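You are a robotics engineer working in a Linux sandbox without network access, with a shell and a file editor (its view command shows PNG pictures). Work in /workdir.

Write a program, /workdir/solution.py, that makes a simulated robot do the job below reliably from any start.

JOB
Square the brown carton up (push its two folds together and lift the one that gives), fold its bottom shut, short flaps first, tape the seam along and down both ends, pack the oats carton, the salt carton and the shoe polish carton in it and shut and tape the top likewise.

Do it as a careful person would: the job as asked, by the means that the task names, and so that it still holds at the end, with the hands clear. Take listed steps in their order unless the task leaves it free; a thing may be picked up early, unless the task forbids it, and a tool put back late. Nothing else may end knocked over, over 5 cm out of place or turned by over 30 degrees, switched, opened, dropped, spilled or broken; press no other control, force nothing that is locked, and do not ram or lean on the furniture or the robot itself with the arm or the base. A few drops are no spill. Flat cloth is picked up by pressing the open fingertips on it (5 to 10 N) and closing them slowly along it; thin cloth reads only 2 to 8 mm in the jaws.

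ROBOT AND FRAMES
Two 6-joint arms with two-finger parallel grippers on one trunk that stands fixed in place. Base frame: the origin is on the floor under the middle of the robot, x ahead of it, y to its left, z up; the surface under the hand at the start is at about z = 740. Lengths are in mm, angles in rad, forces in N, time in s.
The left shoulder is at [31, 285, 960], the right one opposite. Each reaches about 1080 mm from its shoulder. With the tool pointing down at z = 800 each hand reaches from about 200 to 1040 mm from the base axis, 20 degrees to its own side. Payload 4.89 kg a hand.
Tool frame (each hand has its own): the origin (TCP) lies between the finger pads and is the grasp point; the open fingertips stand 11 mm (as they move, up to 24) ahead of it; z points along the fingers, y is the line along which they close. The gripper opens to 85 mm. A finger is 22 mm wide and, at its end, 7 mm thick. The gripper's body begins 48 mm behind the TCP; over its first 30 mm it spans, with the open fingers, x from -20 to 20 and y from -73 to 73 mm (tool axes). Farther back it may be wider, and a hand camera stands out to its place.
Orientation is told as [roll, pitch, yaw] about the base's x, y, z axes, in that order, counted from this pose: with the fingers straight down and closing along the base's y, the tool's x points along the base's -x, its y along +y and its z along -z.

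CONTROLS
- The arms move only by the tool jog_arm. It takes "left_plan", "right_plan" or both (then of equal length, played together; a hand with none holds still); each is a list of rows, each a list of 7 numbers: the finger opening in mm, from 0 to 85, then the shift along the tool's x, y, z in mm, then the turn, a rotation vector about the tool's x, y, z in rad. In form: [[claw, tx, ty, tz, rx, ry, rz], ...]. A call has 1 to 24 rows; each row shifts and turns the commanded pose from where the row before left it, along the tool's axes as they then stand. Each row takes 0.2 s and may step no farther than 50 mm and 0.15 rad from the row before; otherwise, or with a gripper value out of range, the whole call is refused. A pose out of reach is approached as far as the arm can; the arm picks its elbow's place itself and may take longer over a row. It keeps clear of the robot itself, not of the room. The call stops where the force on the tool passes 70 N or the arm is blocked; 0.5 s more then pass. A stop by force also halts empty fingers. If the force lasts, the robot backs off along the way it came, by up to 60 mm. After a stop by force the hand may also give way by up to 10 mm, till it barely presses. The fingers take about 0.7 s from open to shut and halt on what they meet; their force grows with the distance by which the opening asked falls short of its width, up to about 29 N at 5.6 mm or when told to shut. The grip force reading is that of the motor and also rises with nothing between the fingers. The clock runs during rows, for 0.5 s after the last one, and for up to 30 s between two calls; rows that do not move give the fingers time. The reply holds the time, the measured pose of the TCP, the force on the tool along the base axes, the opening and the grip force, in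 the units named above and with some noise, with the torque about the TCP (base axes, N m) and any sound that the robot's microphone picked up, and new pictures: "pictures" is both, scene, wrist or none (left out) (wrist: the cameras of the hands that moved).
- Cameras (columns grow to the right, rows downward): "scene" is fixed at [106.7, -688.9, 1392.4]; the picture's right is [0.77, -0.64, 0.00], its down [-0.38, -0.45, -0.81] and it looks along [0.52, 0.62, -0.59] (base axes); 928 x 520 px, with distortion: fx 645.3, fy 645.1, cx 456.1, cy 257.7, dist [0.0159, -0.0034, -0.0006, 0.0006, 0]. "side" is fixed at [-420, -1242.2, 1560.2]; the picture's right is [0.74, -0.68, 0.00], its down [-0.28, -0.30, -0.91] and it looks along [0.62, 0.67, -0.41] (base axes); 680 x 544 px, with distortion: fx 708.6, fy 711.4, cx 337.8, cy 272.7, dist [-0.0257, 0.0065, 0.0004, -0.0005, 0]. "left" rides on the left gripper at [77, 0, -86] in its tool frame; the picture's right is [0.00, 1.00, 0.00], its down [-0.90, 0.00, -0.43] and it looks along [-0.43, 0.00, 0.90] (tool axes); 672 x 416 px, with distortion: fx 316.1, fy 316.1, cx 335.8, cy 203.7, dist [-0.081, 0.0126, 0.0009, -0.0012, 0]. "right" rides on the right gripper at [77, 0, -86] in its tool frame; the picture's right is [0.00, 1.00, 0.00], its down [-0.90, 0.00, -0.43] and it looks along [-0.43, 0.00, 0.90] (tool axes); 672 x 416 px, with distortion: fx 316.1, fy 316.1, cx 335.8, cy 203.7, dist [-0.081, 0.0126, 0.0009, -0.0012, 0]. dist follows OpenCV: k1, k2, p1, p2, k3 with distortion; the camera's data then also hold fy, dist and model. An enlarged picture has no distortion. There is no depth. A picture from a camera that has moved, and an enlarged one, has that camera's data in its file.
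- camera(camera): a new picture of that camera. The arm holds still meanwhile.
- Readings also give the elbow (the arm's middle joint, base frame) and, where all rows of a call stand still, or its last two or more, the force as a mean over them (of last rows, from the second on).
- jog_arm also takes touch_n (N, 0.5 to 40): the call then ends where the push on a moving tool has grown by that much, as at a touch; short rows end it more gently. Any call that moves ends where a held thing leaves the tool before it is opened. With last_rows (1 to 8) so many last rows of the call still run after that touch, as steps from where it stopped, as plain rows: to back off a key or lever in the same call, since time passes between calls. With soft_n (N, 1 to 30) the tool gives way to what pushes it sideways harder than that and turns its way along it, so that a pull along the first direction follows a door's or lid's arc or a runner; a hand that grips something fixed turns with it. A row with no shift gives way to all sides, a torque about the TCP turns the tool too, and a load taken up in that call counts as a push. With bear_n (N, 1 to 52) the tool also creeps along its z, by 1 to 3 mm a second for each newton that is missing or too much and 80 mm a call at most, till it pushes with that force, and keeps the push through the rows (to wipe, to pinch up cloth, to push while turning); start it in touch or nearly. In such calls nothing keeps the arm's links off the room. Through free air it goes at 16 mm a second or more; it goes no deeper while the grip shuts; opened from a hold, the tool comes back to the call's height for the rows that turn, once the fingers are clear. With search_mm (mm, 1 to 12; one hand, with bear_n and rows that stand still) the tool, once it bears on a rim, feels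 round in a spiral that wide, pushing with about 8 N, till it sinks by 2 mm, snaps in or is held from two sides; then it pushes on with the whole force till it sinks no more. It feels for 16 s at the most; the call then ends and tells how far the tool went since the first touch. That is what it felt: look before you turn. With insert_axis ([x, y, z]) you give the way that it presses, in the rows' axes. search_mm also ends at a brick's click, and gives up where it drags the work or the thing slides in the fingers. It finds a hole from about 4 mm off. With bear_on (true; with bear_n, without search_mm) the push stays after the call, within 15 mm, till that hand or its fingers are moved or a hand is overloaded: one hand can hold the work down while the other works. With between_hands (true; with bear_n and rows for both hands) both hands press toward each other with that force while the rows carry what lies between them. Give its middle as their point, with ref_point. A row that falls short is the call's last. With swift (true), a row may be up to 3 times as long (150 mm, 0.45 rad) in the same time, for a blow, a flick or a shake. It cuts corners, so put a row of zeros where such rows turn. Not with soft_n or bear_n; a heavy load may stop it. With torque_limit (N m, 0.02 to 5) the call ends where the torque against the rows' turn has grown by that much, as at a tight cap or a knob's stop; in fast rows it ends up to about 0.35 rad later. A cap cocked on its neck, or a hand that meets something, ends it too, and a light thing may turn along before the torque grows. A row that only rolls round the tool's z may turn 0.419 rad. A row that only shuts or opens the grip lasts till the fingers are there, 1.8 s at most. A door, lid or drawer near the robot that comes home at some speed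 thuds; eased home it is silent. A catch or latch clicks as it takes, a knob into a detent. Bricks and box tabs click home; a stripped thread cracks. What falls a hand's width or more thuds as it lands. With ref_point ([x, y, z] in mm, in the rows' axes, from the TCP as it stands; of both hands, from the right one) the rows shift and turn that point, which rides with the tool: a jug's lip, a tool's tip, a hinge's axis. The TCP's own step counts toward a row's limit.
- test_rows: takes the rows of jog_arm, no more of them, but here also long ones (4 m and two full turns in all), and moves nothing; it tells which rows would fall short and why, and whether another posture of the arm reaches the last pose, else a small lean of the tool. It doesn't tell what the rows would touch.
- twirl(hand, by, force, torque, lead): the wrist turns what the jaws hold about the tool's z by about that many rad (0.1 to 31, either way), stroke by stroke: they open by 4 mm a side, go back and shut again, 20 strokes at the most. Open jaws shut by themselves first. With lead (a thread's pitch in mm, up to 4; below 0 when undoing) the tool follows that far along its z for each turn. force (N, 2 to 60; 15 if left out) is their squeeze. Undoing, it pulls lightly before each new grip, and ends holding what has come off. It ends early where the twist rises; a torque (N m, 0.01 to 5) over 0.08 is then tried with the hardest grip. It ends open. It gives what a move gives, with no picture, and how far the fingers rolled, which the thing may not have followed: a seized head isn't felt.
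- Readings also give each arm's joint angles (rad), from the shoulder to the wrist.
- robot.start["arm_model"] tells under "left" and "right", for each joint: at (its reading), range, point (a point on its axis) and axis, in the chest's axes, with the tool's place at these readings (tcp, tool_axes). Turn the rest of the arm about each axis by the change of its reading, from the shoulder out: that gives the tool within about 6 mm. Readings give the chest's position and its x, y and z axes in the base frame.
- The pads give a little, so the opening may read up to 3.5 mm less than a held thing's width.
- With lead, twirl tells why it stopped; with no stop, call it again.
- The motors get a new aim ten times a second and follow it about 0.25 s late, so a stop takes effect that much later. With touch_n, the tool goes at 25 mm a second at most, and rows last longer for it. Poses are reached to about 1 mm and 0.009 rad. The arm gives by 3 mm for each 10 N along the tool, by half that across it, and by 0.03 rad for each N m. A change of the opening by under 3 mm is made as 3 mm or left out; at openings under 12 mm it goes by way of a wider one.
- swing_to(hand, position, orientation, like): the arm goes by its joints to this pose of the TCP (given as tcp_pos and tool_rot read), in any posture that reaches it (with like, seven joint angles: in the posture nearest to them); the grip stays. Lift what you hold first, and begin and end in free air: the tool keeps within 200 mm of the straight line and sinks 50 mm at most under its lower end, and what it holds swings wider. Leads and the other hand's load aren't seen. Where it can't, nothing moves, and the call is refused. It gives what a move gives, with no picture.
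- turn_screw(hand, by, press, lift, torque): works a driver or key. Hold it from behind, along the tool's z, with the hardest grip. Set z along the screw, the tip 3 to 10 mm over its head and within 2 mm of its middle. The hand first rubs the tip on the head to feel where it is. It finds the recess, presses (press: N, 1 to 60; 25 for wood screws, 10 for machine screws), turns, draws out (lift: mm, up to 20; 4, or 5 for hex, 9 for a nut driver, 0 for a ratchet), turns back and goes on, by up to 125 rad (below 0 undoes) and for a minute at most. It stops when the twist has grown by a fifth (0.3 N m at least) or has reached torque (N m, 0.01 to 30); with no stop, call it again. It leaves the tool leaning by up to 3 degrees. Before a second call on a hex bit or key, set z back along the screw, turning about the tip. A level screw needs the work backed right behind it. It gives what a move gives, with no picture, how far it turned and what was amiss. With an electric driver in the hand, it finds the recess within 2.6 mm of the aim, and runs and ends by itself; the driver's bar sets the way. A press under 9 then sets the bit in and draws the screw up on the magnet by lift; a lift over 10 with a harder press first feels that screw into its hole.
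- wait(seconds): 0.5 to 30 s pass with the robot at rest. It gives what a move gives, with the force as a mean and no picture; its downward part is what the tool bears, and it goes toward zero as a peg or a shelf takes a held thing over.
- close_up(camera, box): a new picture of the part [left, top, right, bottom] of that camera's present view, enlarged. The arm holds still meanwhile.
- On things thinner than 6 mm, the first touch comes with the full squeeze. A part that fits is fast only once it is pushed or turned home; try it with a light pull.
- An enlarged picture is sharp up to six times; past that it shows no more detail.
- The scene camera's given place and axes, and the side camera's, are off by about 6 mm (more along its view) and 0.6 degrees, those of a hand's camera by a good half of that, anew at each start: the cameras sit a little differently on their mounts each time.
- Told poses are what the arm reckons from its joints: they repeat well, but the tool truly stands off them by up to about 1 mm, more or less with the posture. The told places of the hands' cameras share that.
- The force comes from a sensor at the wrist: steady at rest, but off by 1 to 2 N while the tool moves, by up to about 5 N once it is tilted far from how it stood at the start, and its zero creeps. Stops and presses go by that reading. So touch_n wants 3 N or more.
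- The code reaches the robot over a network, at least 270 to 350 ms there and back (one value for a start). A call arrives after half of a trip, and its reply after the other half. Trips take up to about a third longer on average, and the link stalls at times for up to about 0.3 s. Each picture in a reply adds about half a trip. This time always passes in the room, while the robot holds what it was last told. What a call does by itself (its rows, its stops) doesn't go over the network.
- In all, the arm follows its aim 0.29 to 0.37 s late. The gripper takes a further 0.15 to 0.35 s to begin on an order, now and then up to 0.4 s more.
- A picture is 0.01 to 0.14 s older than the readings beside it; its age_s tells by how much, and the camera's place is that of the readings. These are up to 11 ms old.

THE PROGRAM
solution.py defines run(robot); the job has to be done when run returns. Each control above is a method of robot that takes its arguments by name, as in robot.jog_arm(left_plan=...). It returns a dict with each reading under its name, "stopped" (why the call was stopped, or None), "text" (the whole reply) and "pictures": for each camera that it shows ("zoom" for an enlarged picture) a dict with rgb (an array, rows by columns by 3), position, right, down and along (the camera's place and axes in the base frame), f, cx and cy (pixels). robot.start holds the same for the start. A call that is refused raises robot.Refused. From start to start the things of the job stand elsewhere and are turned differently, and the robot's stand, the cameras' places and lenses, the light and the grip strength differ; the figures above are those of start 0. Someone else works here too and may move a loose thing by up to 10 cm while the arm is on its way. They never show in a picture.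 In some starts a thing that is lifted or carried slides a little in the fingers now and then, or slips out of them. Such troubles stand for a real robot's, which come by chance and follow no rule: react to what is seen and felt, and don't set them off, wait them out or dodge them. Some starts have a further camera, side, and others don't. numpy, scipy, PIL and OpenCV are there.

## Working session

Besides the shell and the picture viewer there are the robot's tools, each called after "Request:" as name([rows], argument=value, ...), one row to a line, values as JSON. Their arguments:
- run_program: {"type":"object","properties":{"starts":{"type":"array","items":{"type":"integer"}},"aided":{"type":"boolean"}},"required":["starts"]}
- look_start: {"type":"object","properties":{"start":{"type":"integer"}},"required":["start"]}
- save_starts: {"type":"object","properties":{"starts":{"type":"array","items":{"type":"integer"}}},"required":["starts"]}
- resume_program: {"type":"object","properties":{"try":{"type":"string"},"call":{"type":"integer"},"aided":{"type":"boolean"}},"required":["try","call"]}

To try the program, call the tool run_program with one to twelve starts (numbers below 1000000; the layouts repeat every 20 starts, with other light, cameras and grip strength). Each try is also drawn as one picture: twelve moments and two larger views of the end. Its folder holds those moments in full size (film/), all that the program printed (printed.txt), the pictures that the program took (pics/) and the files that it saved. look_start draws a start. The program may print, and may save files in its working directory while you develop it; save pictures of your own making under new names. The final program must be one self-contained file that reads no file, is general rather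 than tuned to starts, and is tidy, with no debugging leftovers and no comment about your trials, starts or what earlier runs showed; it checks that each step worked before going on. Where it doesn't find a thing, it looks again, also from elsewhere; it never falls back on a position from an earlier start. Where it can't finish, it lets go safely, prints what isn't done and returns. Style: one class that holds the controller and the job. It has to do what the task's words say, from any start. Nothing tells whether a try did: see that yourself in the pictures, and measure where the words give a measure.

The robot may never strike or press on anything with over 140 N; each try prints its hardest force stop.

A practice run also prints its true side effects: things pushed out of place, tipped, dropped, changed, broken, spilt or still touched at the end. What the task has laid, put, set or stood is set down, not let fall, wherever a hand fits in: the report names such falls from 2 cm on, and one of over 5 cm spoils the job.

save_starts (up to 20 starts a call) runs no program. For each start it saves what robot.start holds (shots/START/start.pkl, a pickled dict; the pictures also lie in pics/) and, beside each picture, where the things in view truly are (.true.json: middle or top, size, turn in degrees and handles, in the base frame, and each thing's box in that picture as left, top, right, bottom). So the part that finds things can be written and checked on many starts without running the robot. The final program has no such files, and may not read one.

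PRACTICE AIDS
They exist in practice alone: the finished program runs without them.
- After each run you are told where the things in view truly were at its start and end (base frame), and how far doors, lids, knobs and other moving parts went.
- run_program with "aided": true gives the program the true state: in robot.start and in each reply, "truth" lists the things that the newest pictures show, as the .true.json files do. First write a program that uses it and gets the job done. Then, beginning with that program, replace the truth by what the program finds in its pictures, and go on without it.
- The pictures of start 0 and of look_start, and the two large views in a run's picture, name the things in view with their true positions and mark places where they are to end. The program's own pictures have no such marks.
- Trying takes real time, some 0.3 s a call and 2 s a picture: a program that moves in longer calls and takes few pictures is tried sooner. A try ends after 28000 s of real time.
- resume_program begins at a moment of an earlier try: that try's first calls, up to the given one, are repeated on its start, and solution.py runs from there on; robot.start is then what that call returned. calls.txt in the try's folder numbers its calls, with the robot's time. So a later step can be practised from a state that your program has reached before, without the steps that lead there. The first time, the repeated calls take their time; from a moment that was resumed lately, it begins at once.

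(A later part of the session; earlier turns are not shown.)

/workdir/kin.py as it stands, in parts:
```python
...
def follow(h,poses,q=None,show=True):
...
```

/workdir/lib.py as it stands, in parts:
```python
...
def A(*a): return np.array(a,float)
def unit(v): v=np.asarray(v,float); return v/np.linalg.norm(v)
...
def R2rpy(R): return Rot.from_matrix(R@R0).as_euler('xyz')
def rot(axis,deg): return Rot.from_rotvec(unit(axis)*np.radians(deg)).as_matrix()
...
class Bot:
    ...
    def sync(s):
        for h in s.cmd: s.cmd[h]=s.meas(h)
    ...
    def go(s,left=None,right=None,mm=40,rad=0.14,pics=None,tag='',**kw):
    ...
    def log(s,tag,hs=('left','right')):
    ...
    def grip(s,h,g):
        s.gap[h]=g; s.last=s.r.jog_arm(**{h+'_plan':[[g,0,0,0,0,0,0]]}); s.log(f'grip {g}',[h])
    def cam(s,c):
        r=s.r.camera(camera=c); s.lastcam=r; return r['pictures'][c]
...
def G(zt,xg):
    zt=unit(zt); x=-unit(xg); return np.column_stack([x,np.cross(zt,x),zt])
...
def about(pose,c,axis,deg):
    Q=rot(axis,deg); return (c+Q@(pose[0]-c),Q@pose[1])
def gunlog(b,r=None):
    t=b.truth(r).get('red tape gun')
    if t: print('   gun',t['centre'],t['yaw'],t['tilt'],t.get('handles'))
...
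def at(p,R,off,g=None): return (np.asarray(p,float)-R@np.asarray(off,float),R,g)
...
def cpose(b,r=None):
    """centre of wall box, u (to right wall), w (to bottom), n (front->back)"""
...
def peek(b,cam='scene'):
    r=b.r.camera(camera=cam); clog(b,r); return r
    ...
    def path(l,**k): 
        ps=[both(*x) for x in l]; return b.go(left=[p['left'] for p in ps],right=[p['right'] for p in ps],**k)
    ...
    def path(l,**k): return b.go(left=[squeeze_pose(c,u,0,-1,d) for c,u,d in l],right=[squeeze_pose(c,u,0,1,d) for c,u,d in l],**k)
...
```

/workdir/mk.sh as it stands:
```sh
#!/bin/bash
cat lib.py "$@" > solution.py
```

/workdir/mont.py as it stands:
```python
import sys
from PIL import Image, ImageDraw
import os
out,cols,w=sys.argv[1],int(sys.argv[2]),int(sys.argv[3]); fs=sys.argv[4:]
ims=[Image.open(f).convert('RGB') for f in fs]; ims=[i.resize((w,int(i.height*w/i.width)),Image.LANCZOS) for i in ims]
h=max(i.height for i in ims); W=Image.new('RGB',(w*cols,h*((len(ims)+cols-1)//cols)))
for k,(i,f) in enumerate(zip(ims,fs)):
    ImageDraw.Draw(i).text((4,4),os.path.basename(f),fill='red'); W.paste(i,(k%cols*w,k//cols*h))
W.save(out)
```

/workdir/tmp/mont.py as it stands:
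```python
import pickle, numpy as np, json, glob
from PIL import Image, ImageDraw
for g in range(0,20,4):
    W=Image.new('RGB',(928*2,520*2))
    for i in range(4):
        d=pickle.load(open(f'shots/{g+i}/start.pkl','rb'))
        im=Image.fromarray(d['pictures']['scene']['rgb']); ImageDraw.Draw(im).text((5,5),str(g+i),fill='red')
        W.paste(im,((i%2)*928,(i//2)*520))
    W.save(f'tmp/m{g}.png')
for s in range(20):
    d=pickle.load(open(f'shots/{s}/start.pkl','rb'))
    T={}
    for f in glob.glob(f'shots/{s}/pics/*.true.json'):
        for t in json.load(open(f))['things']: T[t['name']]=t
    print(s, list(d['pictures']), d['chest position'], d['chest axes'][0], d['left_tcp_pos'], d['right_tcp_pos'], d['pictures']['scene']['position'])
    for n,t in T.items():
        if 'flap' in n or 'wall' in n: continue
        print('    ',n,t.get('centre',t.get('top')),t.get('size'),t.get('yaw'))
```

View /workdir/tmp/m.png

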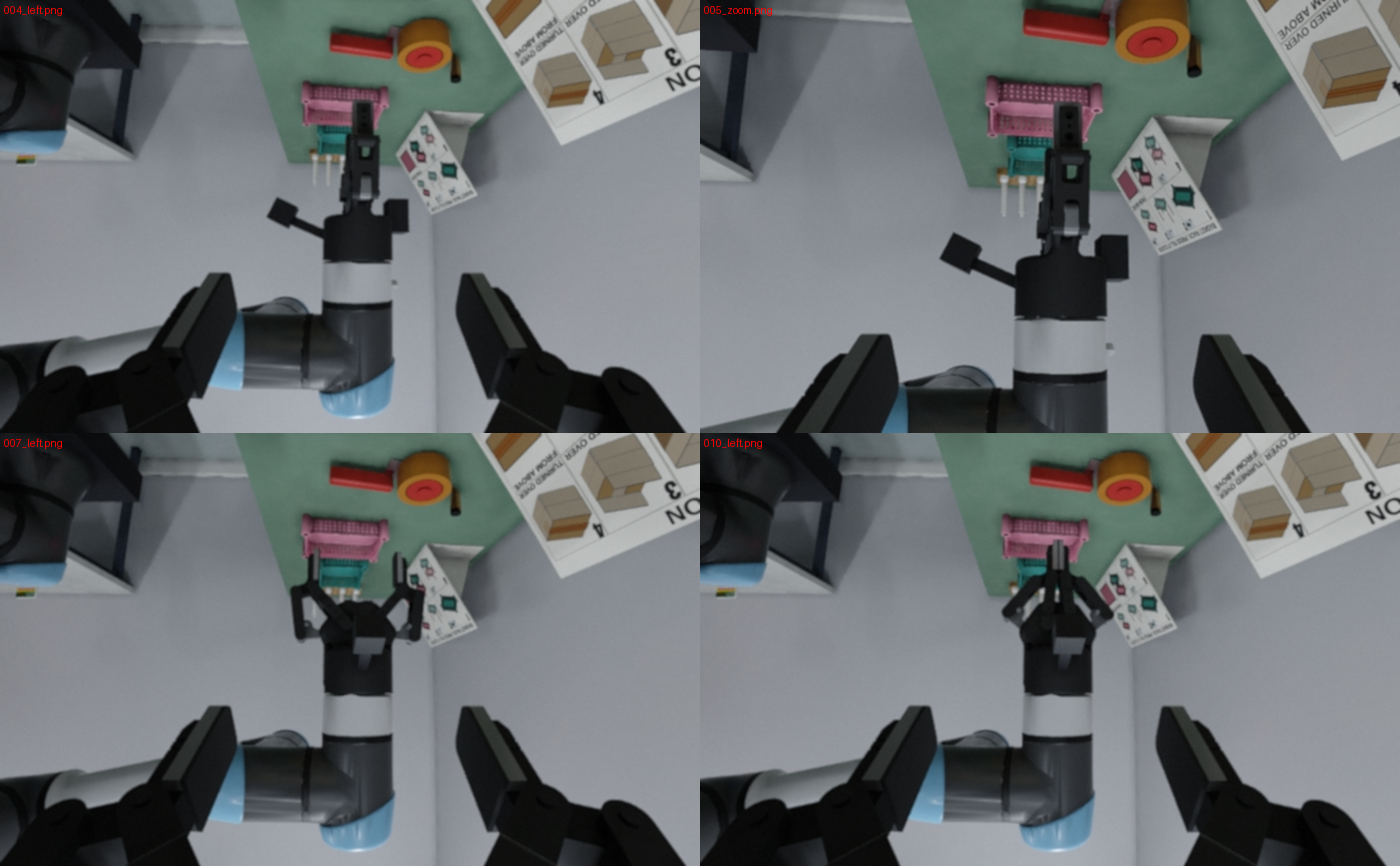

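View /workdir/start0/pics/000_scene.png

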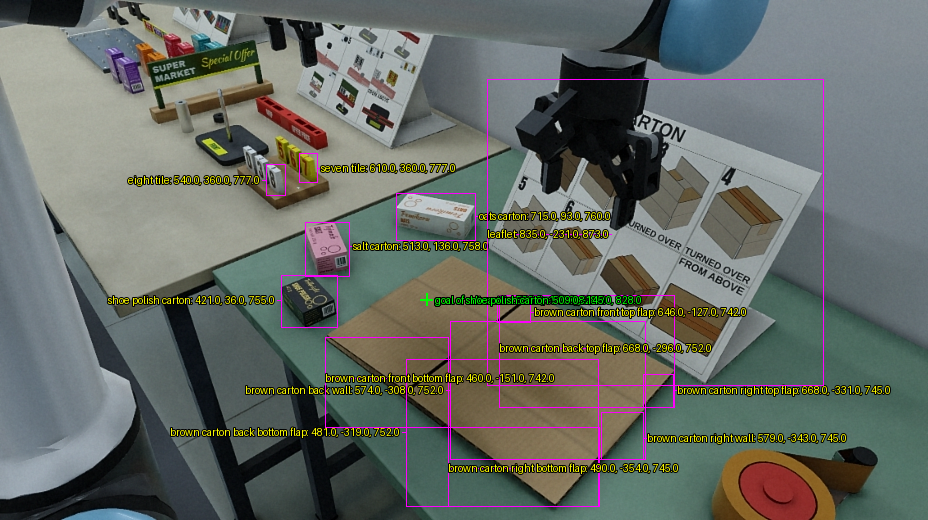

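```bash
cd /workdir
tail -n 22 runs/012_start12/calls.txt | cut -c1-150; cat runs/012_start12/printed.txt | cut -c1-220 | tail -22; python3 -c "
import pickle,numpy as np
M=pickle.load(open('shots/0/start.pkl','rb'))['arm_model']
for h in M: print(h,np.degrees(M[h]['range']).round().tolist())"
```

```text
34 104.8 s jog_arm
35 106.2 s jog_arm
36 108.4 s jog_arm
37 111.8 s jog_arm
38 114.0 s jog_arm
39 116.3 s jog_arm
40 116.7 s camera
41 119.3 s jog_arm
42 123.3 s jog_arm
43 123.6 s camera
44 126.4 s jog_arm
45 126.7 s camera
46 130.8 s jog_arm
47 133.0 s jog_arm
48 133.3 s camera
49 134.8 s jog_arm
50 135.1 s camera
51 136.7 s jog_arm
52 137.1 s camera
53 139.5 s jog_arm
54 139.8 s camera
55 140.3 s camera
[104.8]  | l [596.7   8.6 877.5] err [-0.3 -0.1 -0.3] 0.1d F [ 0.9 -1.4  0.2] gap 85.0 | r [ 596.9 -320.4  877.9] err [-0.1  0.3  0.1] 0.2d F [ 1.1 -0.5 -2.2] gap 85.0
[106.2]  | l [596.   -6.2 877.4] err [-1.   0.1 -0.4] 0.1d F [ 1.2 -1.  -0.5] gap 85.0 | r [ 596.9 -305.6  878. ] err [-0.1  0.1  0.2] 0.2d F [ 1.  -0.6 -2.9] gap 85.0
[108.4] squeeze | l [596.9 -17.7 877.5] err [-0.1  4.6 -0.3] 0.4d F [ 1.  13.5 -1. ] gap 85.8 | r [ 597.8 -293.9  878.7] err [ 0.8 -4.2  0.9] 0.3d F [  1.4 -15.2  -3.4] gap 85.8
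[111.8] carried | l [482.2 -72.7 877.8] err [-3.3  2.8 -0. ] 0.6d F [-10.1   9.2  -1.5] gap 85.8 | r [ 678.2 -267.7  878.6] err [ 3.7 -3.2  0.8] 0.3d F [ 9.7 -9.9 -1. ] gap 85.8
[114.0]  | l [473.4 -64.2 878.2] err [-0.7 -0.1  0.4] 0.3d F [-0.3 -0.8 -1.3] gap 85.0 | r [ 685.9 -275.3  876.9] err [ 0.   0.6 -0.9] 0.3d F [-0.2 -1.3 -1.3] gap 85.0
[116.3]  | l [ 438.6  -28.2 1047.4] err [-0.2  0.6 -0.4] 0.3d F [-0.5 -0.5 -1.8] gap 85.0 | r [ 721.2 -311.3 1047.1] err [-0.  -0.1 -0.7] 0.2d F [ 0.6 -0.8 -0.9] gap 85.0
   C [518.0, -231.0, 876.0] y-44.0 t90 bb=0.0 bt=0.0 bw=90.7 fb=0.0 lb=0.0 lt=0.0 lw=89.3 rb=-0.0 rt=-0.0 rw=89.3 
[ 580. -170.  876.] [ 71.5 -69.9   0. ]
[119.3]  | l [ 468.2  -60.5 1003.4] err [-0.2  0.4 -0.2] 0.2d F [0.6 0.1 0.7] gap 0.0 | r [ 691.5 -278.9 1002.9] err [-0.1  0.2 -0.7] 0.2d F [0.  0.1 0.2] gap 0.0
[123.3] short | l [ 527.1 -119.1  919.4] err [-0.2 -0.6  2.1] 0.3d F [ 0.8 -0.1  4.3] gap 0.0 | r [ 632.  -220.7  918.9] err [-0.7  0.8  1.6] 0.3d F [-0.7  0.6  5. ] gap 0.0
   C [517.0, -231.0, 876.0] y-45.0 t90 bb=0.0 bt=0.1 bw=90.8 fb=0.0 ft=0.6 lb=128.5 lt=0.0 lw=89.2 rb=129.1 rt=-0.0 rw=89.2 
[126.4]  | l [ 526.6 -117.7 1076.8] err [-0.7  0.8 -0.5] 0.2d F [ 0.3  0.2 -0.3] gap 0.0 | r [ 632.3 -221.7 1076.5] err [-0.4 -0.2 -0.8] 0.2d F [-0.4  0.5  0.3] gap 0.0
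   C [517.0, -231.0, 876.0] y-45.0 t90 bb=0.0 bt=0.2 bw=91.0 fb=0.0 ft=0.6 lb=68.4 lt=0.0 lw=89.0 rb=68.7 rt=-0.0 rw=89.0 
[130.8] at long | l [674.3 -72.1 995.8] err [-0.5  0.9 -0.4] 0.3d F [ 2.4 -0.8  0.9] gap 0.0 | r [ 485.  -266.9  995.4] err [-0.2  0.1 -0.8] 0.4d F [ 0.9  0.1 -2. ] gap 0.0
[133.0] long | l [ 654.9  -91.8 1006.7] err [0. 0. 0.] 0.0d F [5.9 3.3 1.6] gap 0.0 | r [ 513.9 -238.6 1006.5] err [0. 0. 0.] 0.0d F [-3.7 -3.8 -0.1] gap 0.0 STOP stopped in row 7 (left hand): the force on the tool passe
   C [523.0, -226.0, 876.0] y-46.0 t90 bb=6.4 bt=0.9 bw=90.1 fb=6.4 ft=-1.2 lb=68.6 lt=0.0 lw=89.9 rb=68.8 rt=-0.0 rw=89.9 
[134.8] long | l [ 660.4  -88.8 1006.2] err [0. 0. 0.] 0.0d F [7.3 2.3 3.1] gap 0.0 | r [ 519.4 -236.4 1003.4] err [0. 0. 0.] 0.0d F [-2.  -4.3 -2. ] gap 0.0 STOP stopped in row 3 (right hand): the force on the tool pass
   C [528.0, -223.0, 878.0] y-46.0 t91 bb=6.4 bt=1.7 bw=90.1 fb=6.4 ft=-1.0 lb=68.7 lt=0.0 lw=89.9 rb=68.9 rt=-0.0 rw=89.9 
[136.7]  | l [ 661.8  -87.5 1006.3] err [0. 0. 0.] 0.0d F [5.  4.4 3.5] gap 0.0 | r [ 521.8 -235.  1002.5] err [0. 0. 0.] 0.0d F [-4.4 -5.2  0.5] gap 0.0 STOP stopped in row 3 (right hand): the force on the tool passed i
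   C [531.0, -222.0, 876.0] y-45.0 t90 bb=6.4 bt=4.1 bw=90.1 fb=6.5 ft=-1.5 lb=68.8 lt=0.0 lw=89.9 rb=68.9 rt=-0.0 rw=89.9 
[139.5]  | l [ 656.8  -91.6 1105.6] err [-0.1 -0.3 -1.7] 0.2d F [ 2.2 -1.3  0.8] gap 0.0 | r [ 503.7 -247.7 1105.9] err [ 0.6  1.  -1.4] 0.2d F [ 0.9  0.1 -2.4] gap 0.0
   C [498.0, -207.0, 876.0] y-46.0 t90 bb=1.1 bt=1.3 bw=92.1 fb=1.1 ft=-0.6 lb=68.0 lt=-0.0 lw=87.9 rb=68.2 rt=0.0 rw=87.9 
left [[-170.0, 170.0], [-95.0, 112.0], [0.0, 0.0], [2.0, 164.0], [-66.0, 273.0], [-170.0, 170.0], [-175.0, 175.0]]
right [[-170.0, 170.0], [-95.0, 112.0], [0.0, 0.0], [2.0, 164.0], [-66.0, 273.0], [-170.0, 170.0], [-175.0, 175.0]]
```

```bash
cd /workdir; cat >> lib.py <<'E'
def flap_pt(c,o,hw,hz,a,r):
    a=np.radians(a); return c+o*hw+hz*Z+r*(np.cos(a)*Z-np.sin(a)*o)+2*(np.sin(a)*Z+np.cos(a)*o)
def first_pose(c,o,hw,hz,a,r,tilt=40,lift=0):
    """closed fingers, leaning outward, camera outward; pushes with the lower-inner tip edge"""
    t=np.radians(tilt); R=G(-np.cos(t)*Z-np.sin(t)*o,-(np.cos(t)*o-np.sin(t)*Z))
    n=np.sin(np.radians(a))*Z+np.cos(np.radians(a))*o
    k=min(-11*R[:,0]@n,11*R[:,0]@n)
    return at(flap_pt(c,o,hw,hz,a,r)+(lift-k)*n,R,A(0,0,24),0)
def second_pose(c,o,hw,hz,a,r,R,lift=0):
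    """open jaws, closing axis along o; the outer finger's inner tip edge pushes"""
    s=np.sign(R[:,1]@o); n=np.sin(np.radians(a))*Z+np.cos(np.radians(a))*o
    return at(flap_pt(c,o,hw,hz,a,r)+lift*n,R,A(0,s*42.5,10),85)
E
cat > e2.py <<'E'
def run(robot):
    b=Bot(robot); r=peek(b); c,u,w=cpose(b,r); u[2]=0; u=unit(u); v=np.cross(Z,u); print(c,u*100)
    S=(122,46); L=(86.5,50.5); RS=G(-Z,-v); cl=c+35*v
    b.go(left=[second_pose(cl,-u,*S,0,150,RS,5),second_pose(cl+90*Z,-u,*S,60,62,RS,5)],right=[first_pose(c+100*Z,u,*S,60,45)],tag='above')
    b.go(left=second_pose(cl,-u,*S,55,62,RS),right=first_pose(c,u,*S,55,45),tag='near')
    b.go(right=[first_pose(c,u,*S,a,42) for a in(70,80,93)],mm=8,touch_n=15,tag='far flap')
    b.go(left=[second_pose(cl,-u,*S,a,r,RS) for a,r in((68,66),(80,75),(91,79.5))],mm=8,touch_n=15,tag='near flap'); peek(b)
    cr=c+40*u
    b.go(right=[first_pose(c+40*u+80*Z,u,*S,93,42),first_pose(cr+60*Z,-v,*L,0,80,lift=25),first_pose(cr,-v,*L,0,78,lift=6)],tag='to long'); peek(b)
    b.go(right=[first_pose(cr,-v,*L,a,r) for a,r in((0,76),(10,69),(20,63),(30,57),(45,50))],mm=6,touch_n=15,tag='long 1'); peek(b)
    b.go(right=[first_pose(cr,-v,*L,a,r) for a,r in((60,46),(75,42),(90,42))],mm=6,touch_n=15,tag='long 1'); peek(b)
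    RL=G(-Z,u); cl=c-65*u
    b.go(left=[(b.cmd['left'][0]+110*Z,None),second_pose(cl+50*Z,v,*L,0,70,RL,10),second_pose(cl,v,*L,0,70,RL,5)],tag='to long 2'); peek(b)
    b.go(left=[second_pose(cl,v,*L,a,r,RL) for a,r in((0,70),(10,65),(20,60),(30,56),(45,50),(60,46),(75,44),(90,44))],mm=6,touch_n=15,tag='long 2'); peek(b)
    b.go(right=(b.cmd['right'][0]+120*Z,None),tag='off'); peek(b); b.cam('side')
E
./mk.sh e2.py
```

```text
(no output)
```

Request:
resume_program(try="012_start12", call=44, aided=true)

```text
start 12: the program ran to its end; ended at 162 s after 19 calls; force stops 0; side effects: order carton front bottom is still touched; picture: runs/014_start12/film.png
truly, at the start (base frame, mm): brown carton middle [595.0, -130.0, 742.0], turned -90.0 degrees; oats carton middle [731.0, 108.0, 760.0], turned -9.0 degrees; brown carton inside top [550.0, -130.0, 828.0], turned -90.0 degrees; salt carton middle [596.0, 176.0, 758.0], turned 69.0 degrees; shoe polish carton middle [440.0, 84.0, 755.0], turned -153.0 degrees; brown carton right top flap middle [685.0, -335.0, 745.0], turned to -0.0 degrees (shut 90.0, open 0.0); brown carton back top flap middle [689.0, -300.0, 752.0], turned to 0.0 degrees (shut 90.0, open 0.0); brown carton right wall middle [595.0, -335.0, 745.0], turned to 2.0 degrees (shut 90.0, open 0.0); brown carton back wall middle [595.0, -300.0, 752.0], turned to 178.0 degrees (shut 90.0, open 0.0); red tape gun middle [619.0, -571.0, 769.0], turned 10.0 degrees; brown carton right bottom flap middle [505.0, -335.0, 745.0], turned to -0.0 degrees (shut 90.0, open 0.0); brown carton back bottom flap middle [501.0, -300.0, 752.0], turned to 0.0 degrees (shut 90.0, open 0.0); eight tile middle [590.0, 410.0, 777.0],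 turned -90.0 degrees; seven tile middle [660.0, 410.0, 777.0], turned -90.0 degrees; brown carton front top flap middle [689.0, -130.0, 742.0], turned to 0.0 degrees (shut 90.0, open 0.0); three tile middle [590.0, 460.0, 777.0], turned -90.0 degrees
truly, at the end (base frame, mm): brown carton middle [556.0, -202.0, 876.0], turned -35.0 degrees; oats carton middle [731.0, 108.0, 760.0], turned -9.0 degrees; salt carton middle [597.0, 182.0, 758.0], turned 69.0 degrees; shoe polish carton middle [440.0, 84.0, 755.0], turned -153.0 degrees; brown carton left bottom flap middle [541.0, -87.0, 939.0], turned to 68.3 degrees (shut 90.0, open 0.0); brown carton front bottom flap middle [555.0, -202.0, 970.0], turned to -1.1 degrees (shut 90.0, open 0.0); brown carton left wall middle [509.0, -63.0, 876.0], turned to 87.5 degrees (shut 90.0, open 0.0); brown carton back bottom flap middle [661.0, -63.0, 970.0], turned to -0.1 degrees (shut 90.0, open 0.0); brown carton right bottom flap middle [676.0, -178.0, 939.0], turned to 68.6 degrees (shut 90.0, open 0.0); brown carton back wall middle [661.0, -63.0, 877.0], turned to 92.4 degrees (shut 90.0, open 0.0); brown carton left top flap middle [509.0, -62.0, 787.0], turned to 0.0 degrees (shut 90.0, open 0.0); brown carton right wall middle [708.0, -202.0, 877.0], turned to 87.6 degrees (shut 90.0, open 0.0); brown carton front top flap middle [556.0, -202.0, 783.0], turned to -0.2 degrees (shut 90.0, open 0.0); brown carton back top flap middle [660.0, -64.0, 783.0], turned to 1.4 degrees (shut 90.0, open 0.0); brown carton right top flap middle [708.0, -202.0, 787.0], turned to -0.0 degrees (shut 90.0, open 0.0)
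truly, parts that move: brown carton right top flap turns from 90 (shut) to 0 (open) degrees: -0 at the start, -0 to -0 on the way, -0 at the end; brown carton back top flap turns from 90 (shut) to 0 (open) degrees: 0 at the start, 0 to 3.7 on the way, 1.4 at the end; brown carton right wall turns from 90 (shut) to 0 (open) degrees: 2 at the start, 2 to 89.7 on the way, 87.6 at the end; brown carton back wall turns from 90 (shut) to 0 (open) degrees: 178 at the start, 90.3 to 178 on the way, 92.4 at the end; brown carton right bottom flap turns from 90 (shut) to 0 (open) degrees: -0 at the start, -0 to 129.1 on the way, 68.6 at the end; brown carton back bottom flap turns from 90 (shut) to 0 (open) degrees: 0 at the start, -0.1 to 0 on the way, -0.1 at the end; brown carton front top flap turns from 90 (shut) to 0 (open) degrees: 0 at the start, -0.8 to 0.7 on the way, -0.2 at the end; brown carton left bottom flap turns from 90 (shut) to 0 (open) degrees: 0 at the start, 0 to 128.5 on the way, 68.3 at the end
   C [517.0, -231.0, 876.0] y-45.0 t90 bb=0.0 bt=0.2 bw=91.0 fb=0.0 ft=0.6 lb=68.4 lt=0.0 lw=89.0 rb=68.7 rt=-0.0 rw=89.0 
[ 579. -170.  876.] [ 70.7 -70.7   0. ]
[130.7] above | l [ 583.  -124.1 1060. ] err [-0.   0.4  0.9] 0.3d F [0.9 0.1 0.1] gap 85.0 | r [ 650.5 -240.5 1066.1] err [ 0.5  0.5 -0.2] 0.4d F [ 0.1 -0.9 -1.4] gap 0.0
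[132.3] near | l [ 582.7 -123.7  970.2] err [0.1 0.4 1. ] 0.3d F [0.7 0.6 0.2] gap 85.0 | r [ 651.7 -241.7  968.5] err [ 0.4  0.6 -0.1] 0.5d F [ 0.5 -0.6 -1.7] gap 0.0
[134.2] far flap | r [ 646.4 -236.8  948.7] err [0.2 0.4 1. ] 0.4d F [ 1.4 -2.   2.9] gap 0.0
[137.2] near flap | l [ 603.8 -144.   933.5] err [0.  1.3 0.9] 0.4d F [-0.3  0.3  1.6] gap 85.0
   C [515.0, -229.0, 876.0] y-45.0 t90 bb=0.0 bt=0.2 bw=91.4 fb=0.0 ft=0.7 lb=91.7 lt=0.0 lw=88.6 rb=93.1 rt=-0.0 rw=88.6 
[142.1] to long | r [ 524.2 -281.5 1023.2] err [0.6 0.5 0.3] 0.2d F [ 1.6 -0.5 -2.1] gap 0.0
   C [515.0, -229.0, 876.0] y-45.0 t90 bb=0.0 bt=0.3 bw=91.5 fb=0.0 ft=0.7 lb=91.6 lt=0.0 lw=88.5 rb=91.7 rt=-0.0 rw=88.5 
[146.6] long 1 | r [ 558.7 -247.   983.7] err [-0.  -0.2  1.4] 0.3d F [ 0.5 -2.2 -0.5] gap 0.0
   C [545.0, -210.0, 876.0] y-38.0 t90 bb=0.0 bt=3.6 bw=92.3 fb=5.5 ft=-0.2 lb=91.3 lt=0.0 lw=87.7 rb=91.6 rt=-0.0 rw=87.7 
[149.4] long 1 | r [ 564.8 -241.   954.9] err [-0.1 -0.3  0.9] 0.2d F [-0.2 -1.9 -0.7] gap 0.0
   C [554.0, -203.0, 876.0] y-36.0 t90 bb=0.0 bt=3.7 bw=92.3 fb=2.8 ft=-0.8 lb=91.3 lt=0.0 lw=87.7 rb=91.6 rt=-0.0 rw=87.7 
[154.3] to long 2 | l [ 569.2  -87.7 1008.5] err [0.1 0.3 2. ] 0.3d F [0.3 0.2 0.3] gap 85.0
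   C [556.0, -202.0, 876.0] y-36.0 t90 bb=0.0 bt=2.0 bw=92.1 fb=1.2 ft=-0.8 lb=71.7 lt=0.0 lw=87.9 rb=68.7 rt=-0.0 rw=87.9 
[158.4] long 2 | l [ 541.7 -116.   982.1] err [0. 0. 0.] 0.0d F [1.  0.  3.4] gap 85.0 STOP stopped in row 13 (left hand): the force on the tool changed by as muc
   C [555.0, -202.0, 876.0] y-36.0 t90 bb=0.0 bt=1.5 bw=92.4 fb=-1.2 ft=-0.7 lb=68.3 lt=0.0 lw=87.6 rb=68.6 rt=-0.0 rw=87.6 
[160.5] off | r [ 565.1 -240.9 1073.5] err [ 0.2 -0.2 -0.5] 0.3d F [ 1.2  0.4 -2.9] gap 0.0
   C [556.0, -202.0, 876.0] y-35.0 t90 bb=-0.1 bt=1.4 bw=92.4 fb=-1.1 ft=-0.2 lb=68.3 lt=0.0 lw=87.5 rb=68.6 rt=-0.0 rw=87.5
```

```bash
cd /workdir; ls runs/014_start12/pics | tr '\n' ' '; python3 mont.py tmp/m.png 2 800 $(ls runs/014_start12/pics/*scene.png | tail -7 | head -4)
```

```text
063_scene.json 063_scene.png 069_scene.json 069_scene.png 071_scene.json 071_scene.png 073_scene.json 073_scene.png 075_scene.json 075_scene.png 077_scene.json 077_scene.png 079_scene.json 079_scene.png 081_scene.json 081_scene.png 082_side.json 082_side.png 
```

View /workdir/tmp/m.png

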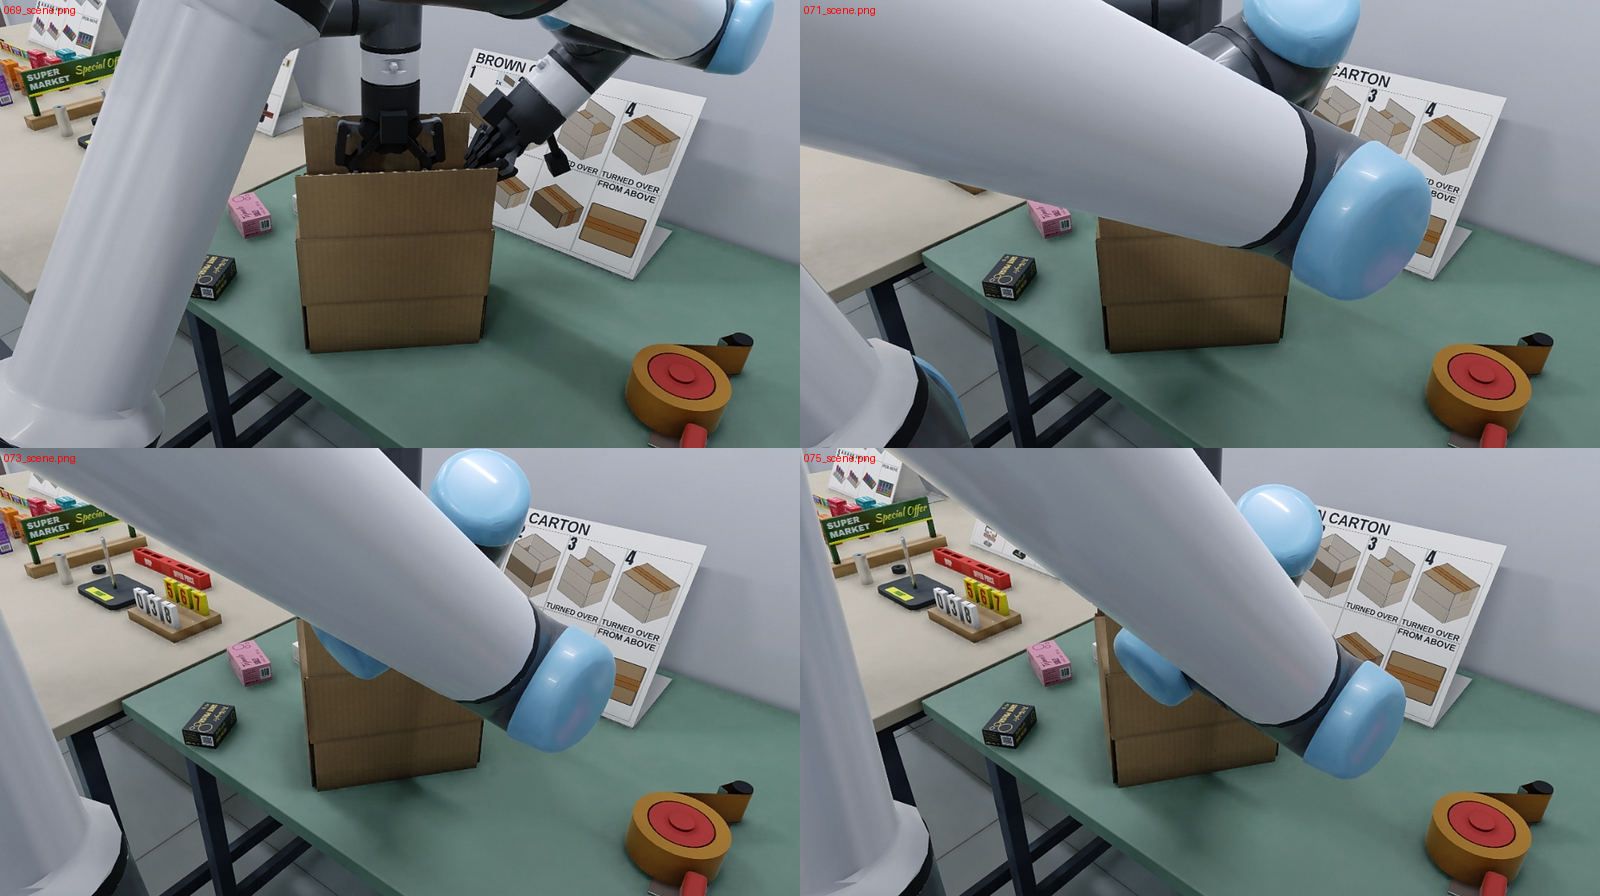

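```bash
cd /workdir; cat >> lib.py <<'E'
def edge_pose(c,o,hw,hz,a,L=86,tilt=25,lift=0):
    t=np.radians(tilt); R=G(-np.cos(t)*Z-np.sin(t)*o,-(np.cos(t)*o-np.sin(t)*Z))
    return at(flap_pt(c,o,hw,hz,a,L)+lift*Z,R,A(0,0,24),0)
E
cat > e2.py <<'E'
def run(robot):
    b=Bot(robot); r=peek(b); c,u,w=cpose(b,r); u[2]=0; u=unit(u); v=np.cross(Z,u); print(c,u*100)
    S=(122,46); L=(86.5,50.5); RS=G(-Z,-v); cl=c+45*v
    b.go(left=[second_pose(cl,-u,*S,0,150,RS,5),second_pose(cl+90*Z,-u,*S,60,62,RS,5)],right=[first_pose(c+100*Z,u,*S,60,45)])
    b.go(left=second_pose(cl,-u,*S,55,62,RS),right=first_pose(c,u,*S,55,45))
    b.go(right=[first_pose(c,u,*S,a,42) for a in(70,80,93)],mm=8,touch_n=15)
    b.go(left=[second_pose(cl,-u,*S,a,r,RS) for a,r in((68,66),(80,75),(92,79.5))],mm=8,touch_n=15,tag='near flap'); r=peek(b)
    cr=c+50*u
    b.go(right=[first_pose(c+40*u+80*Z,u,*S,93,42),edge_pose(cr,-v,*L,0,lift=50),edge_pose(cr,-v,*L,0,lift=8)],tag='to long')
    for l in((0,5,10),(15,20,25,30),(35,40,45,50,55,60,65)):
        b.go(right=[edge_pose(cr,-v,*L,a) for a in l],mm=4,touch_n=15,tag='long 1'); peek(b)
    b.go(right=[first_pose(cr,-v,*L,a,r,25) for a,r in((68,72),(75,60),(83,50),(90,42),(93,42))],mm=6,touch_n=15,tag='long 1'); peek(b)
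    RL=G(-Z,u); cl=c-65*u
    b.go(left=[(b.cmd['left'][0]+110*Z,None),second_pose(cl+50*Z,v,*L,0,70,RL,10),second_pose(cl,v,*L,0,70,RL,5)],tag='to long 2'); peek(b)
    b.go(left=[second_pose(cl,v,*L,a,r,RL) for a,r in((0,70),(10,65),(20,60),(30,56),(45,50),(60,46),(75,44),(90,44))],mm=6,touch_n=15,tag='long 2'); peek(b)
    b.go(right=(b.cmd['right'][0]+120*Z,None),tag='off'); peek(b); b.cam('side')
E
./mk.sh e2.py
```

```text
(no output)
```

Request:
resume_program(try="012_start12", call=44, aided=true)

```text
start 12: the program ran to its end; ended at 169 s after 22 calls; force stops 0; side effects: order carton back bottom is still touched; picture: runs/015_start12/film.png
truly, at the start (base frame, mm): brown carton middle [595.0, -130.0, 742.0], turned -90.0 degrees; oats carton middle [731.0, 108.0, 760.0], turned -9.0 degrees; brown carton inside top [550.0, -130.0, 828.0], turned -90.0 degrees; salt carton middle [596.0, 176.0, 758.0], turned 69.0 degrees; shoe polish carton middle [440.0, 84.0, 755.0], turned -153.0 degrees; brown carton right top flap middle [685.0, -335.0, 745.0], turned to -0.0 degrees (shut 90.0, open 0.0); brown carton back top flap middle [689.0, -300.0, 752.0], turned to 0.0 degrees (shut 90.0, open 0.0); brown carton right wall middle [595.0, -335.0, 745.0], turned to 2.0 degrees (shut 90.0, open 0.0); brown carton back wall middle [595.0, -300.0, 752.0], turned to 178.0 degrees (shut 90.0, open 0.0); red tape gun middle [619.0, -571.0, 769.0], turned 10.0 degrees; brown carton right bottom flap middle [505.0, -335.0, 745.0], turned to -0.0 degrees (shut 90.0, open 0.0); brown carton back bottom flap middle [501.0, -300.0, 752.0], turned to 0.0 degrees (shut 90.0, open 0.0); eight tile middle [590.0, 410.0, 777.0], turned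 -90.0 degrees; seven tile middle [660.0, 410.0, 777.0], turned -90.0 degrees; brown carton front top flap middle [689.0, -130.0, 742.0], turned to 0.0 degrees (shut 90.0, open 0.0); three tile middle [590.0, 460.0, 777.0], turned -90.0 degrees
truly, at the end (base frame, mm): brown carton middle [501.0, -270.0, 876.0], turned -35.0 degrees; oats carton middle [731.0, 108.0, 760.0], turned -9.0 degrees; brown carton inside top [550.0, -198.0, 921.0], turned -35.0 degrees; salt carton middle [597.0, 182.0, 758.0], turned 69.0 degrees; shoe polish carton middle [440.0, 84.0, 755.0], turned -153.0 degrees; brown carton back bottom flap middle [604.0, -133.0, 970.0], turned to 3.6 degrees (shut 90.0, open 0.0); brown carton left bottom flap middle [488.0, -157.0, 924.0], turned to 88.9 degrees (shut 90.0, open 0.0); brown carton back wall middle [605.0, -131.0, 876.0], turned to 92.2 degrees (shut 90.0, open 0.0); brown carton left wall middle [453.0, -131.0, 876.0], turned to 87.8 degrees (shut 90.0, open 0.0); brown carton front bottom flap middle [521.0, -242.0, 954.0], turned to 52.3 degrees (shut 90.0, open 0.0); brown carton right bottom flap middle [619.0, -244.0, 925.0], turned to 87.5 degrees (shut 90.0, open 0.0); brown carton back top flap middle [605.0, -130.0, 783.0], turned to -0.9 degrees (shut 90.0, open 0.0); brown carton left top flap middle [453.0, -131.0, 787.0], turned to 0.0 degrees (shut 90.0, open 0.0); brown carton right wall middle [653.0, -269.0, 876.0], turned to 87.8 degrees (shut 90.0, open 0.0); brown carton front top flap middle [502.0, -268.0, 783.0], turned to 2.8 degrees (shut 90.0, open 0.0); brown carton right top flap middle [653.0, -270.0, 787.0], turned to -0.0 degrees (shut 90.0, open 0.0)
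truly, parts that move: brown carton right top flap turns from 90 (shut) to 0 (open) degrees: -0 at the start, -0 to -0 on the way, -0 at the end; brown carton back top flap turns from 90 (shut) to 0 (open) degrees: 0 at the start, -1.3 to 3.4 on the way, -0.9 at the end; brown carton right wall turns from 90 (shut) to 0 (open) degrees: 2 at the start, 2 to 89 on the way, 87.8 at the end; brown carton back wall turns from 90 (shut) to 0 (open) degrees: 178 at the start, 91 to 178 on the way, 92.2 at the end; brown carton right bottom flap turns from 90 (shut) to 0 (open) degrees: -0 at the start, -0 to 93.1 on the way, 87.5 at the end; brown carton back bottom flap turns from 90 (shut) to 0 (open) degrees: 0 at the start, 0 to 8.5 on the way, 3.6 at the end; brown carton front top flap turns from 90 (shut) to 0 (open) degrees: 0 at the start, -1.4 to 6.8 on the way, 2.8 at the end; brown carton left bottom flap turns from 90 (shut) to 0 (open) degrees: 68.4 at the start, 68.3 to 92.8 on the way, 88.9 at the end
   C [517.0, -231.0, 876.0] y-45.0 t90 bb=0.0 bt=0.2 bw=91.0 fb=0.0 ft=0.6 lb=68.4 lt=0.0 lw=89.0 rb=68.7 rt=-0.0 rw=89.0 
[ 579. -170.  876.] [ 70.7 -70.7   0. ]
[130.7]  | l [ 590.1 -117.2 1060.2] err [0.  0.3 1.1] 0.3d F [0.8 0.2 0. ] gap 85.0 | r [ 650.5 -240.5 1066.1] err [ 0.5  0.5 -0.2] 0.4d F [ 0.5 -0.7 -1.2] gap 0.0
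[132.3]  | l [ 589.8 -116.7  969.8] err [0.1 0.4 0.6] 0.2d F [0.5 0.2 0.1] gap 85.0 | r [ 651.4 -241.4  968.3] err [ 0.1  0.9 -0.3] 0.5d F [ 0.4 -0.3 -1.6] gap 0.0
[134.3]  | r [ 646.5 -236.9  948.6] err [0.3 0.3 0.9] 0.4d F [ 1.8 -1.9  2.7] gap 0.0
[137.3] near flap | l [ 611.1 -137.2  932.5] err [0.3 1.  1.3] 0.2d F [0.  0.2 2. ] gap 85.0
   C [514.0, -229.0, 876.0] y-45.0 t90 bb=0.0 bt=0.3 bw=91.5 fb=0.0 ft=0.7 lb=92.8 lt=0.0 lw=88.5 rb=93.1 rt=-0.0 rw=88.5 
[142.2] to long | r [ 545.1 -274.8 1042.6] err [0.5 0.3 0.3] 0.5d F [ 1.3 -0.7 -1.3] gap 0.0
[144.4] long 1 | r [ 554.7 -265.  1034.7] err [-0.5 -0.5  1.4] 0.5d F [-0.5 -1.3  0.8] gap 0.0
   C [515.0, -228.0, 876.0] y-45.0 t90 bb=0.0 bt=1.4 bw=91.6 fb=7.5 ft=-0.1 lb=92.7 lt=0.0 lw=88.4 rb=92.8 rt=-0.0 rw=88.4 
[147.5] long 1 | r [ 575.  -244.6 1027.6] err [-0.2 -0.1  3.9] 0.5d F [-1.7 -0.2  6.1] gap 0.0
   C [518.0, -226.0, 876.0] y-45.0 t90 bb=0.0 bt=3.4 bw=91.7 fb=25.4 ft=-1.4 lb=92.5 lt=0.0 lw=88.3 rb=92.6 rt=-0.0 rw=88.3 
[151.8] long 1 | r [ 600.5 -219.3  988.6] err [-0.  -0.1  2.2] 0.4d F [ 0.9 -0.6  2. ] gap 0.0
   C [517.0, -226.0, 876.0] y-45.0 t90 bb=0.0 bt=3.1 bw=91.8 fb=62.8 ft=-1.1 lb=92.6 lt=0.0 lw=88.2 rb=92.7 rt=-0.0 rw=88.2 
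[155.6] long 1 | r [ 576.4 -243.4  955.9] err [0.5 0.4 2.7] 0.6d F [3.  3.1 5.9] gap 0.0
   C [509.0, -234.0, 876.0] y-45.0 t90 bb=0.0 bt=-0.9 bw=91.9 fb=87.9 ft=6.1 lb=92.7 lt=0.0 lw=88.1 rb=92.7 rt=-0.0 rw=88.1 
[160.5] to long 2 | l [ 569.3  -87.5 1008. ] err [0.2 0.5 1.5] 0.2d F [0.5 0.5 0.2] gap 85.0
   C [509.0, -234.0, 876.0] y-45.0 t90 bb=0.0 bt=-0.9 bw=91.9 fb=89.0 ft=6.4 lb=89.7 lt=0.0 lw=88.1 rb=89.6 rt=-0.0 rw=88.1 
[165.3] long 2 | l [ 537.  -119.6  964.1] err [0. 0. 0.] 0.0d F [1.4 2.4 1.6] gap 85.0 STOP stopped in row 17 (left hand): the force on the tool changed by as muc
   C [500.0, -260.0, 876.0] y-37.0 t90 bb=8.4 bt=-1.3 bw=92.3 fb=89.3 ft=6.7 lb=89.7 lt=0.0 lw=87.7 rb=89.7 rt=-0.0 rw=87.7 
[167.4] off | r [ 575.4 -244.4 1074.6] err [-0.5 -0.6  1.4] 0.4d F [ 0.2  0.  -1.9] gap 0.0
   C [501.0, -270.0, 876.0] y-35.0 t90 bb=3.6 bt=-0.9 bw=92.2 fb=52.3 ft=2.8 lb=88.9 lt=0.0 lw=87.8 rb=87.5 rt=-0.0 rw=87.8
```

```bash
cd /workdir
cat >> lib.py <<'E'
def gun_pose(Pr,u,psi,g=0):
    p=np.radians(psi); xg=-Z*np.cos(p)+u*np.sin(p); R=G(np.cross(Z,u),xg); return at(Pr,R,A(-185,-33,3),g)
def gun_pick_path(o,yaw):
    xg=rot(Z,yaw)@X; yg=np.cross(Z,xg); P=A(o[0],o[1],772)+46*xg; R=G(-Z,xg); piv=A(o[0],o[1],740)+231*xg-45*yg
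    return (P,R),[about((P,R),piv,xg,a) for a in range(5,61,5)],piv,xg
E
cat > tmp/k1.py <<'E'
import sys; sys.path.insert(0,'/workdir')
from kin import *
o=A(619,-571,0)-rot(Z,10)@A(93,17,0); p0,roll,piv,xg=gun_pick_path(o,10)
up=about(p0,piv,xg,90); up=(up[0]+250*Z,up[1])
q=follow('right',[p0,roll[5],roll[-1],up])
for az,c in((-45,A(580,-170,0)),(0,A(640,-170,0)),(-20,A(640,-170,0))):
  print('az',az); u=rot(Z,az)@X
  for top in(930,):
    ps=[gun_pose(c+180*u+(top+60)*Z,u,0),gun_pose(c+136*u+(top-55)*Z,u,-5),gun_pose(c+136*u+(top+12)*Z,u,0),gun_pose(c-120*u+(top+12)*Z,u,20),gun_pose(c-136*u+(top-55)*Z,u,70)]
    follow('right',[p[:2] for p in ps],q)
E
python3 tmp/k1.py
```

```text
r [ 576. -596.  772.] q [-33.  28. 116. 145.  90. -43.] step 0.05  elbow [ 233. -524. 1334.] w1 [ 423. -648. 1014.] w2 [ 492. -541. 1014.] w3 [ 576. -596.  914.]
r [ 579. -618.  790.] q [-43.  34. 100. 109.  72. -57.] step 0.09  elbow [ 239. -576. 1312.] w1 [ 448. -768. 1042.] w2 [ 534. -675. 1042.] w3 [ 592. -688.  913.]
r [ 584. -645.  795.] q [-49.  50.  77.  71.  63. -73.] step 0.10  elbow [ 281. -659. 1234.] w1 [ 489. -894.  999.] w2 [ 584. -810.  999.] w3 [ 606. -766.  866.]
r [ 589. -672. 1035.] q [-51.  56.  43.   9.  61. -90.] step 0.12  elbow [ 288. -690. 1197.] w1 [ 532. -990. 1135.] w2 [ 631. -910. 1135.] w3 [ 613. -811. 1035.]
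az -45
r [ 728. -323. 1175.] q [ -24.   27.  105. -138.   21. -180.] step 0.43 BAD2 elbow [ 240. -492. 1338.] w1 [ 506. -610. 1075.] w2 [ 557. -494. 1075.] w3 [ 628. -423. 1175.]
r [ 709. -303. 1056.] q [ -23.   38.  111. -121.   22. -175.] step 0.08 BAD2 elbow [ 305. -515. 1294.] w1 [ 489. -591.  956.] w2 [ 538. -474.  956.] w3 [ 608. -403. 1056.]
r [ 697. -292. 1127.] q [ -22.   29.  113. -129.   23. -180.] step 0.08 BAD2 elbow [ 251. -489. 1333.] w1 [ 479. -581. 1027.] w2 [ 526. -463. 1027.] w3 [ 597. -392. 1127.]
r [ 470.  -64. 1127.] q [  11.   12.  140. -117.   56. -200.] step 0.08 BAD2 elbow [ 147. -395. 1375.] w1 [ 324. -360. 1027.] w2 [ 299. -236. 1027.] w3 [ 370. -165. 1127.]
r [367.  39. 969.] q [  40.   45.  137.  -88.   85. -250.] step 0.07 BAD2 elbow [ 286. -222. 1261.] w1 [ 277. -230.  869.] w2 [ 196. -132.  869.] w3 [266. -61. 969.]
az 0
r [ 853. -173. 1175.] q [ -9.  60.  16. -10.   9.   4.] step 0.17 BAD1 elbow [ 424. -473. 1173.] w1 [ 799. -535. 1267.] w2 [ 820. -410. 1267.] w3 [ 827. -311. 1166.]
r [ 825. -173. 1056.] q [-10.  92. -35. -33.  10.   5.] step 0.40 BAD2 elbow [ 480. -485.  943.] w1 [ 804. -540. 1156.] w2 [ 825. -415. 1156.] w3 [ 825. -315. 1056.]
r [ 809. -173. 1127.] q [-10.  86. -33. -37.  10.  -0.] step 0.06 BAD2 elbow [ 479. -486.  991.] w1 [ 787. -540. 1227.] w2 [ 809. -415. 1227.] w3 [ 809. -315. 1127.]
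r [ 488. -173. 1127.] q [ -18.  107. -107.  -90.   18.  -20.] step 0.19 BAD2 elbow [ 449. -536.  835.] w1 [ 449. -536. 1227.] w2 [ 488. -415. 1227.] w3 [ 488. -315. 1127.]
r [ 341. -173.  969.] q [ -27.  130. -142. -101.   27.  -70.] step 0.07 BAD2 elbow [ 351. -563.  685.] w1 [ 283. -528. 1069.] w2 [ 341. -415. 1069.] w3 [ 341. -315.  969.]
az -20
r [ 839. -246. 1175.] q [ -15.   50.   64. -156.    5. -180.] step 1.53 BAD2 elbow [ 376. -500. 1232.] w1 [ 722. -596. 1075.] w2 [ 756. -473. 1075.] w3 [ 791. -379. 1175.]
r [ 813. -236. 1056.] q [ -15.   56.   73. -142.    5. -175.] step 0.07 BAD2 elbow [ 400. -505. 1200.] w1 [ 697. -586.  956.] w2 [ 730. -463.  956.] w3 [ 764. -370. 1056.]
r [ 798. -231. 1127.] q [ -15.   48.   76. -146.    5. -180.] step 0.07 BAD2 elbow [ 367. -496. 1244.] w1 [ 682. -581. 1027.] w2 [ 715. -458. 1027.] w3 [ 749. -364. 1127.]
r [ 496. -121. 1127.] q [ -10.   18.  131. -121.   10. -200.] step 0.10 BAD2 elbow [ 192. -437. 1364.] w1 [ 390. -473. 1027.] w2 [ 413. -348. 1027.] w3 [ 447. -254. 1127.]
r [358. -71. 969.] q [  -3.   48.  148.  -74.   17. -250.] step 0.08 BAD2 elbow [ 373. -431. 1247.] w1 [ 268. -425.  869.] w2 [ 276. -298.  869.] w3 [ 310. -204.  969.]
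```

```bash
cd /workdir; cat > e2.py <<'E'
def run(robot):
    b=Bot(robot); r=peek(b); c,u,w=cpose(b,r); u[2]=0; u=unit(u); v=np.cross(Z,u); print(c,u*100)
    S=(122,46); L=(86.5,50.5); RS=G(-Z,-v); cl=c+45*v; log=b.log; b.log=lambda t,h: log(t,h) if t or b.last['stopped'] else 0
    b.go(left=[second_pose(cl,-u,*S,0,150,RS,5),second_pose(cl+90*Z,-u,*S,60,62,RS,5)],right=[first_pose(c+100*Z,u,*S,60,45)])
    b.go(left=second_pose(cl,-u,*S,55,62,RS),right=first_pose(c,u,*S,55,45))
    b.go(right=[first_pose(c,u,*S,a,42) for a in(70,80,93)],mm=8,touch_n=15)
    b.go(left=[second_pose(cl,-u,*S,a,r,RS) for a,r in((68,66),(80,75),(92,79.5))],mm=8,touch_n=15)
    cr=c+50*u
    b.go(right=[first_pose(c+40*u+80*Z,u,*S,93,42),edge_pose(cr,-v,*L,0,lift=50),edge_pose(cr,-v,*L,0,lift=8)])
    b.go(right=[edge_pose(cr,-v,*L,a) for a in range(0,66,5)]+[first_pose(cr,-v,*L,a,75,25) for a in(70,80,90)],mm=6,touch_n=15,tag='long 1'); peek(b)
    b.go(left=[(b.cmd['left'][0]+120*Z,None),edge_pose(c,v,*L,0,lift=40)])
    b.go(right=[first_pose(cr,-v,*L,a,75,25) for a in(70,50,35)]+[(c+330*Z-250*v+100*u,None)],left=edge_pose(c,v,*L,0,lift=8)); peek(b)
    b.go(left=[edge_pose(c,v,*L,a) for a in range(0,66,5)]+[first_pose(c,v,*L,a,75,25) for a in(70,80,90)],mm=6,touch_n=15,tag='long 2'); peek(b)
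    b.go(left=[first_pose(c,v,*L,a,75,25) for a in(70,50,35)]+[(c+200*Z,G(-Z,u),85)]); r=peek(b); print(cpose(b,r))
    o=A(619,-571,0)-rot(Z,10)@A(93,17,0); p0,roll,piv,xg=gun_pick_path(o,10)
    b.go(right=[(p0[0]+250*Z,p0[1],45),(p0[0]+40*Z,p0[1])]); b.go(right=p0,mm=10); b.grip('right',0)
    b.go(right=roll,mm=5); P,R=about(p0,piv,xg,60); b.go(right=[(P+60*Z,about(p0,piv,xg,90)[1]),(P+330*Z,None)],mm=25,tag='lifted')
    P,R=b.cmd['right']; b.go(right=(P+60*Z,G(R[:,2],-Z)),tag='hanging'); print(np.degrees(b.last['right_joint angles']))
    P,R,_=gun_pose(c+200*u+150*Z-60*v,u,0)
    b.last=robot.swing_to(hand='right',position=P.tolist(),orientation=R2rpy(R).tolist(),like=np.radians([-24,27,0,80,30,-21,0]).tolist()); b.sync(); b.log('swung',['right']); print(np.degrees(b.last['right_joint angles']))
    r=peek(b); gunlog(b,r); b.cam('side'); b.cam('right'); b.cam('left')
E
./mk.sh e2.py
```

```text
(no output)
```

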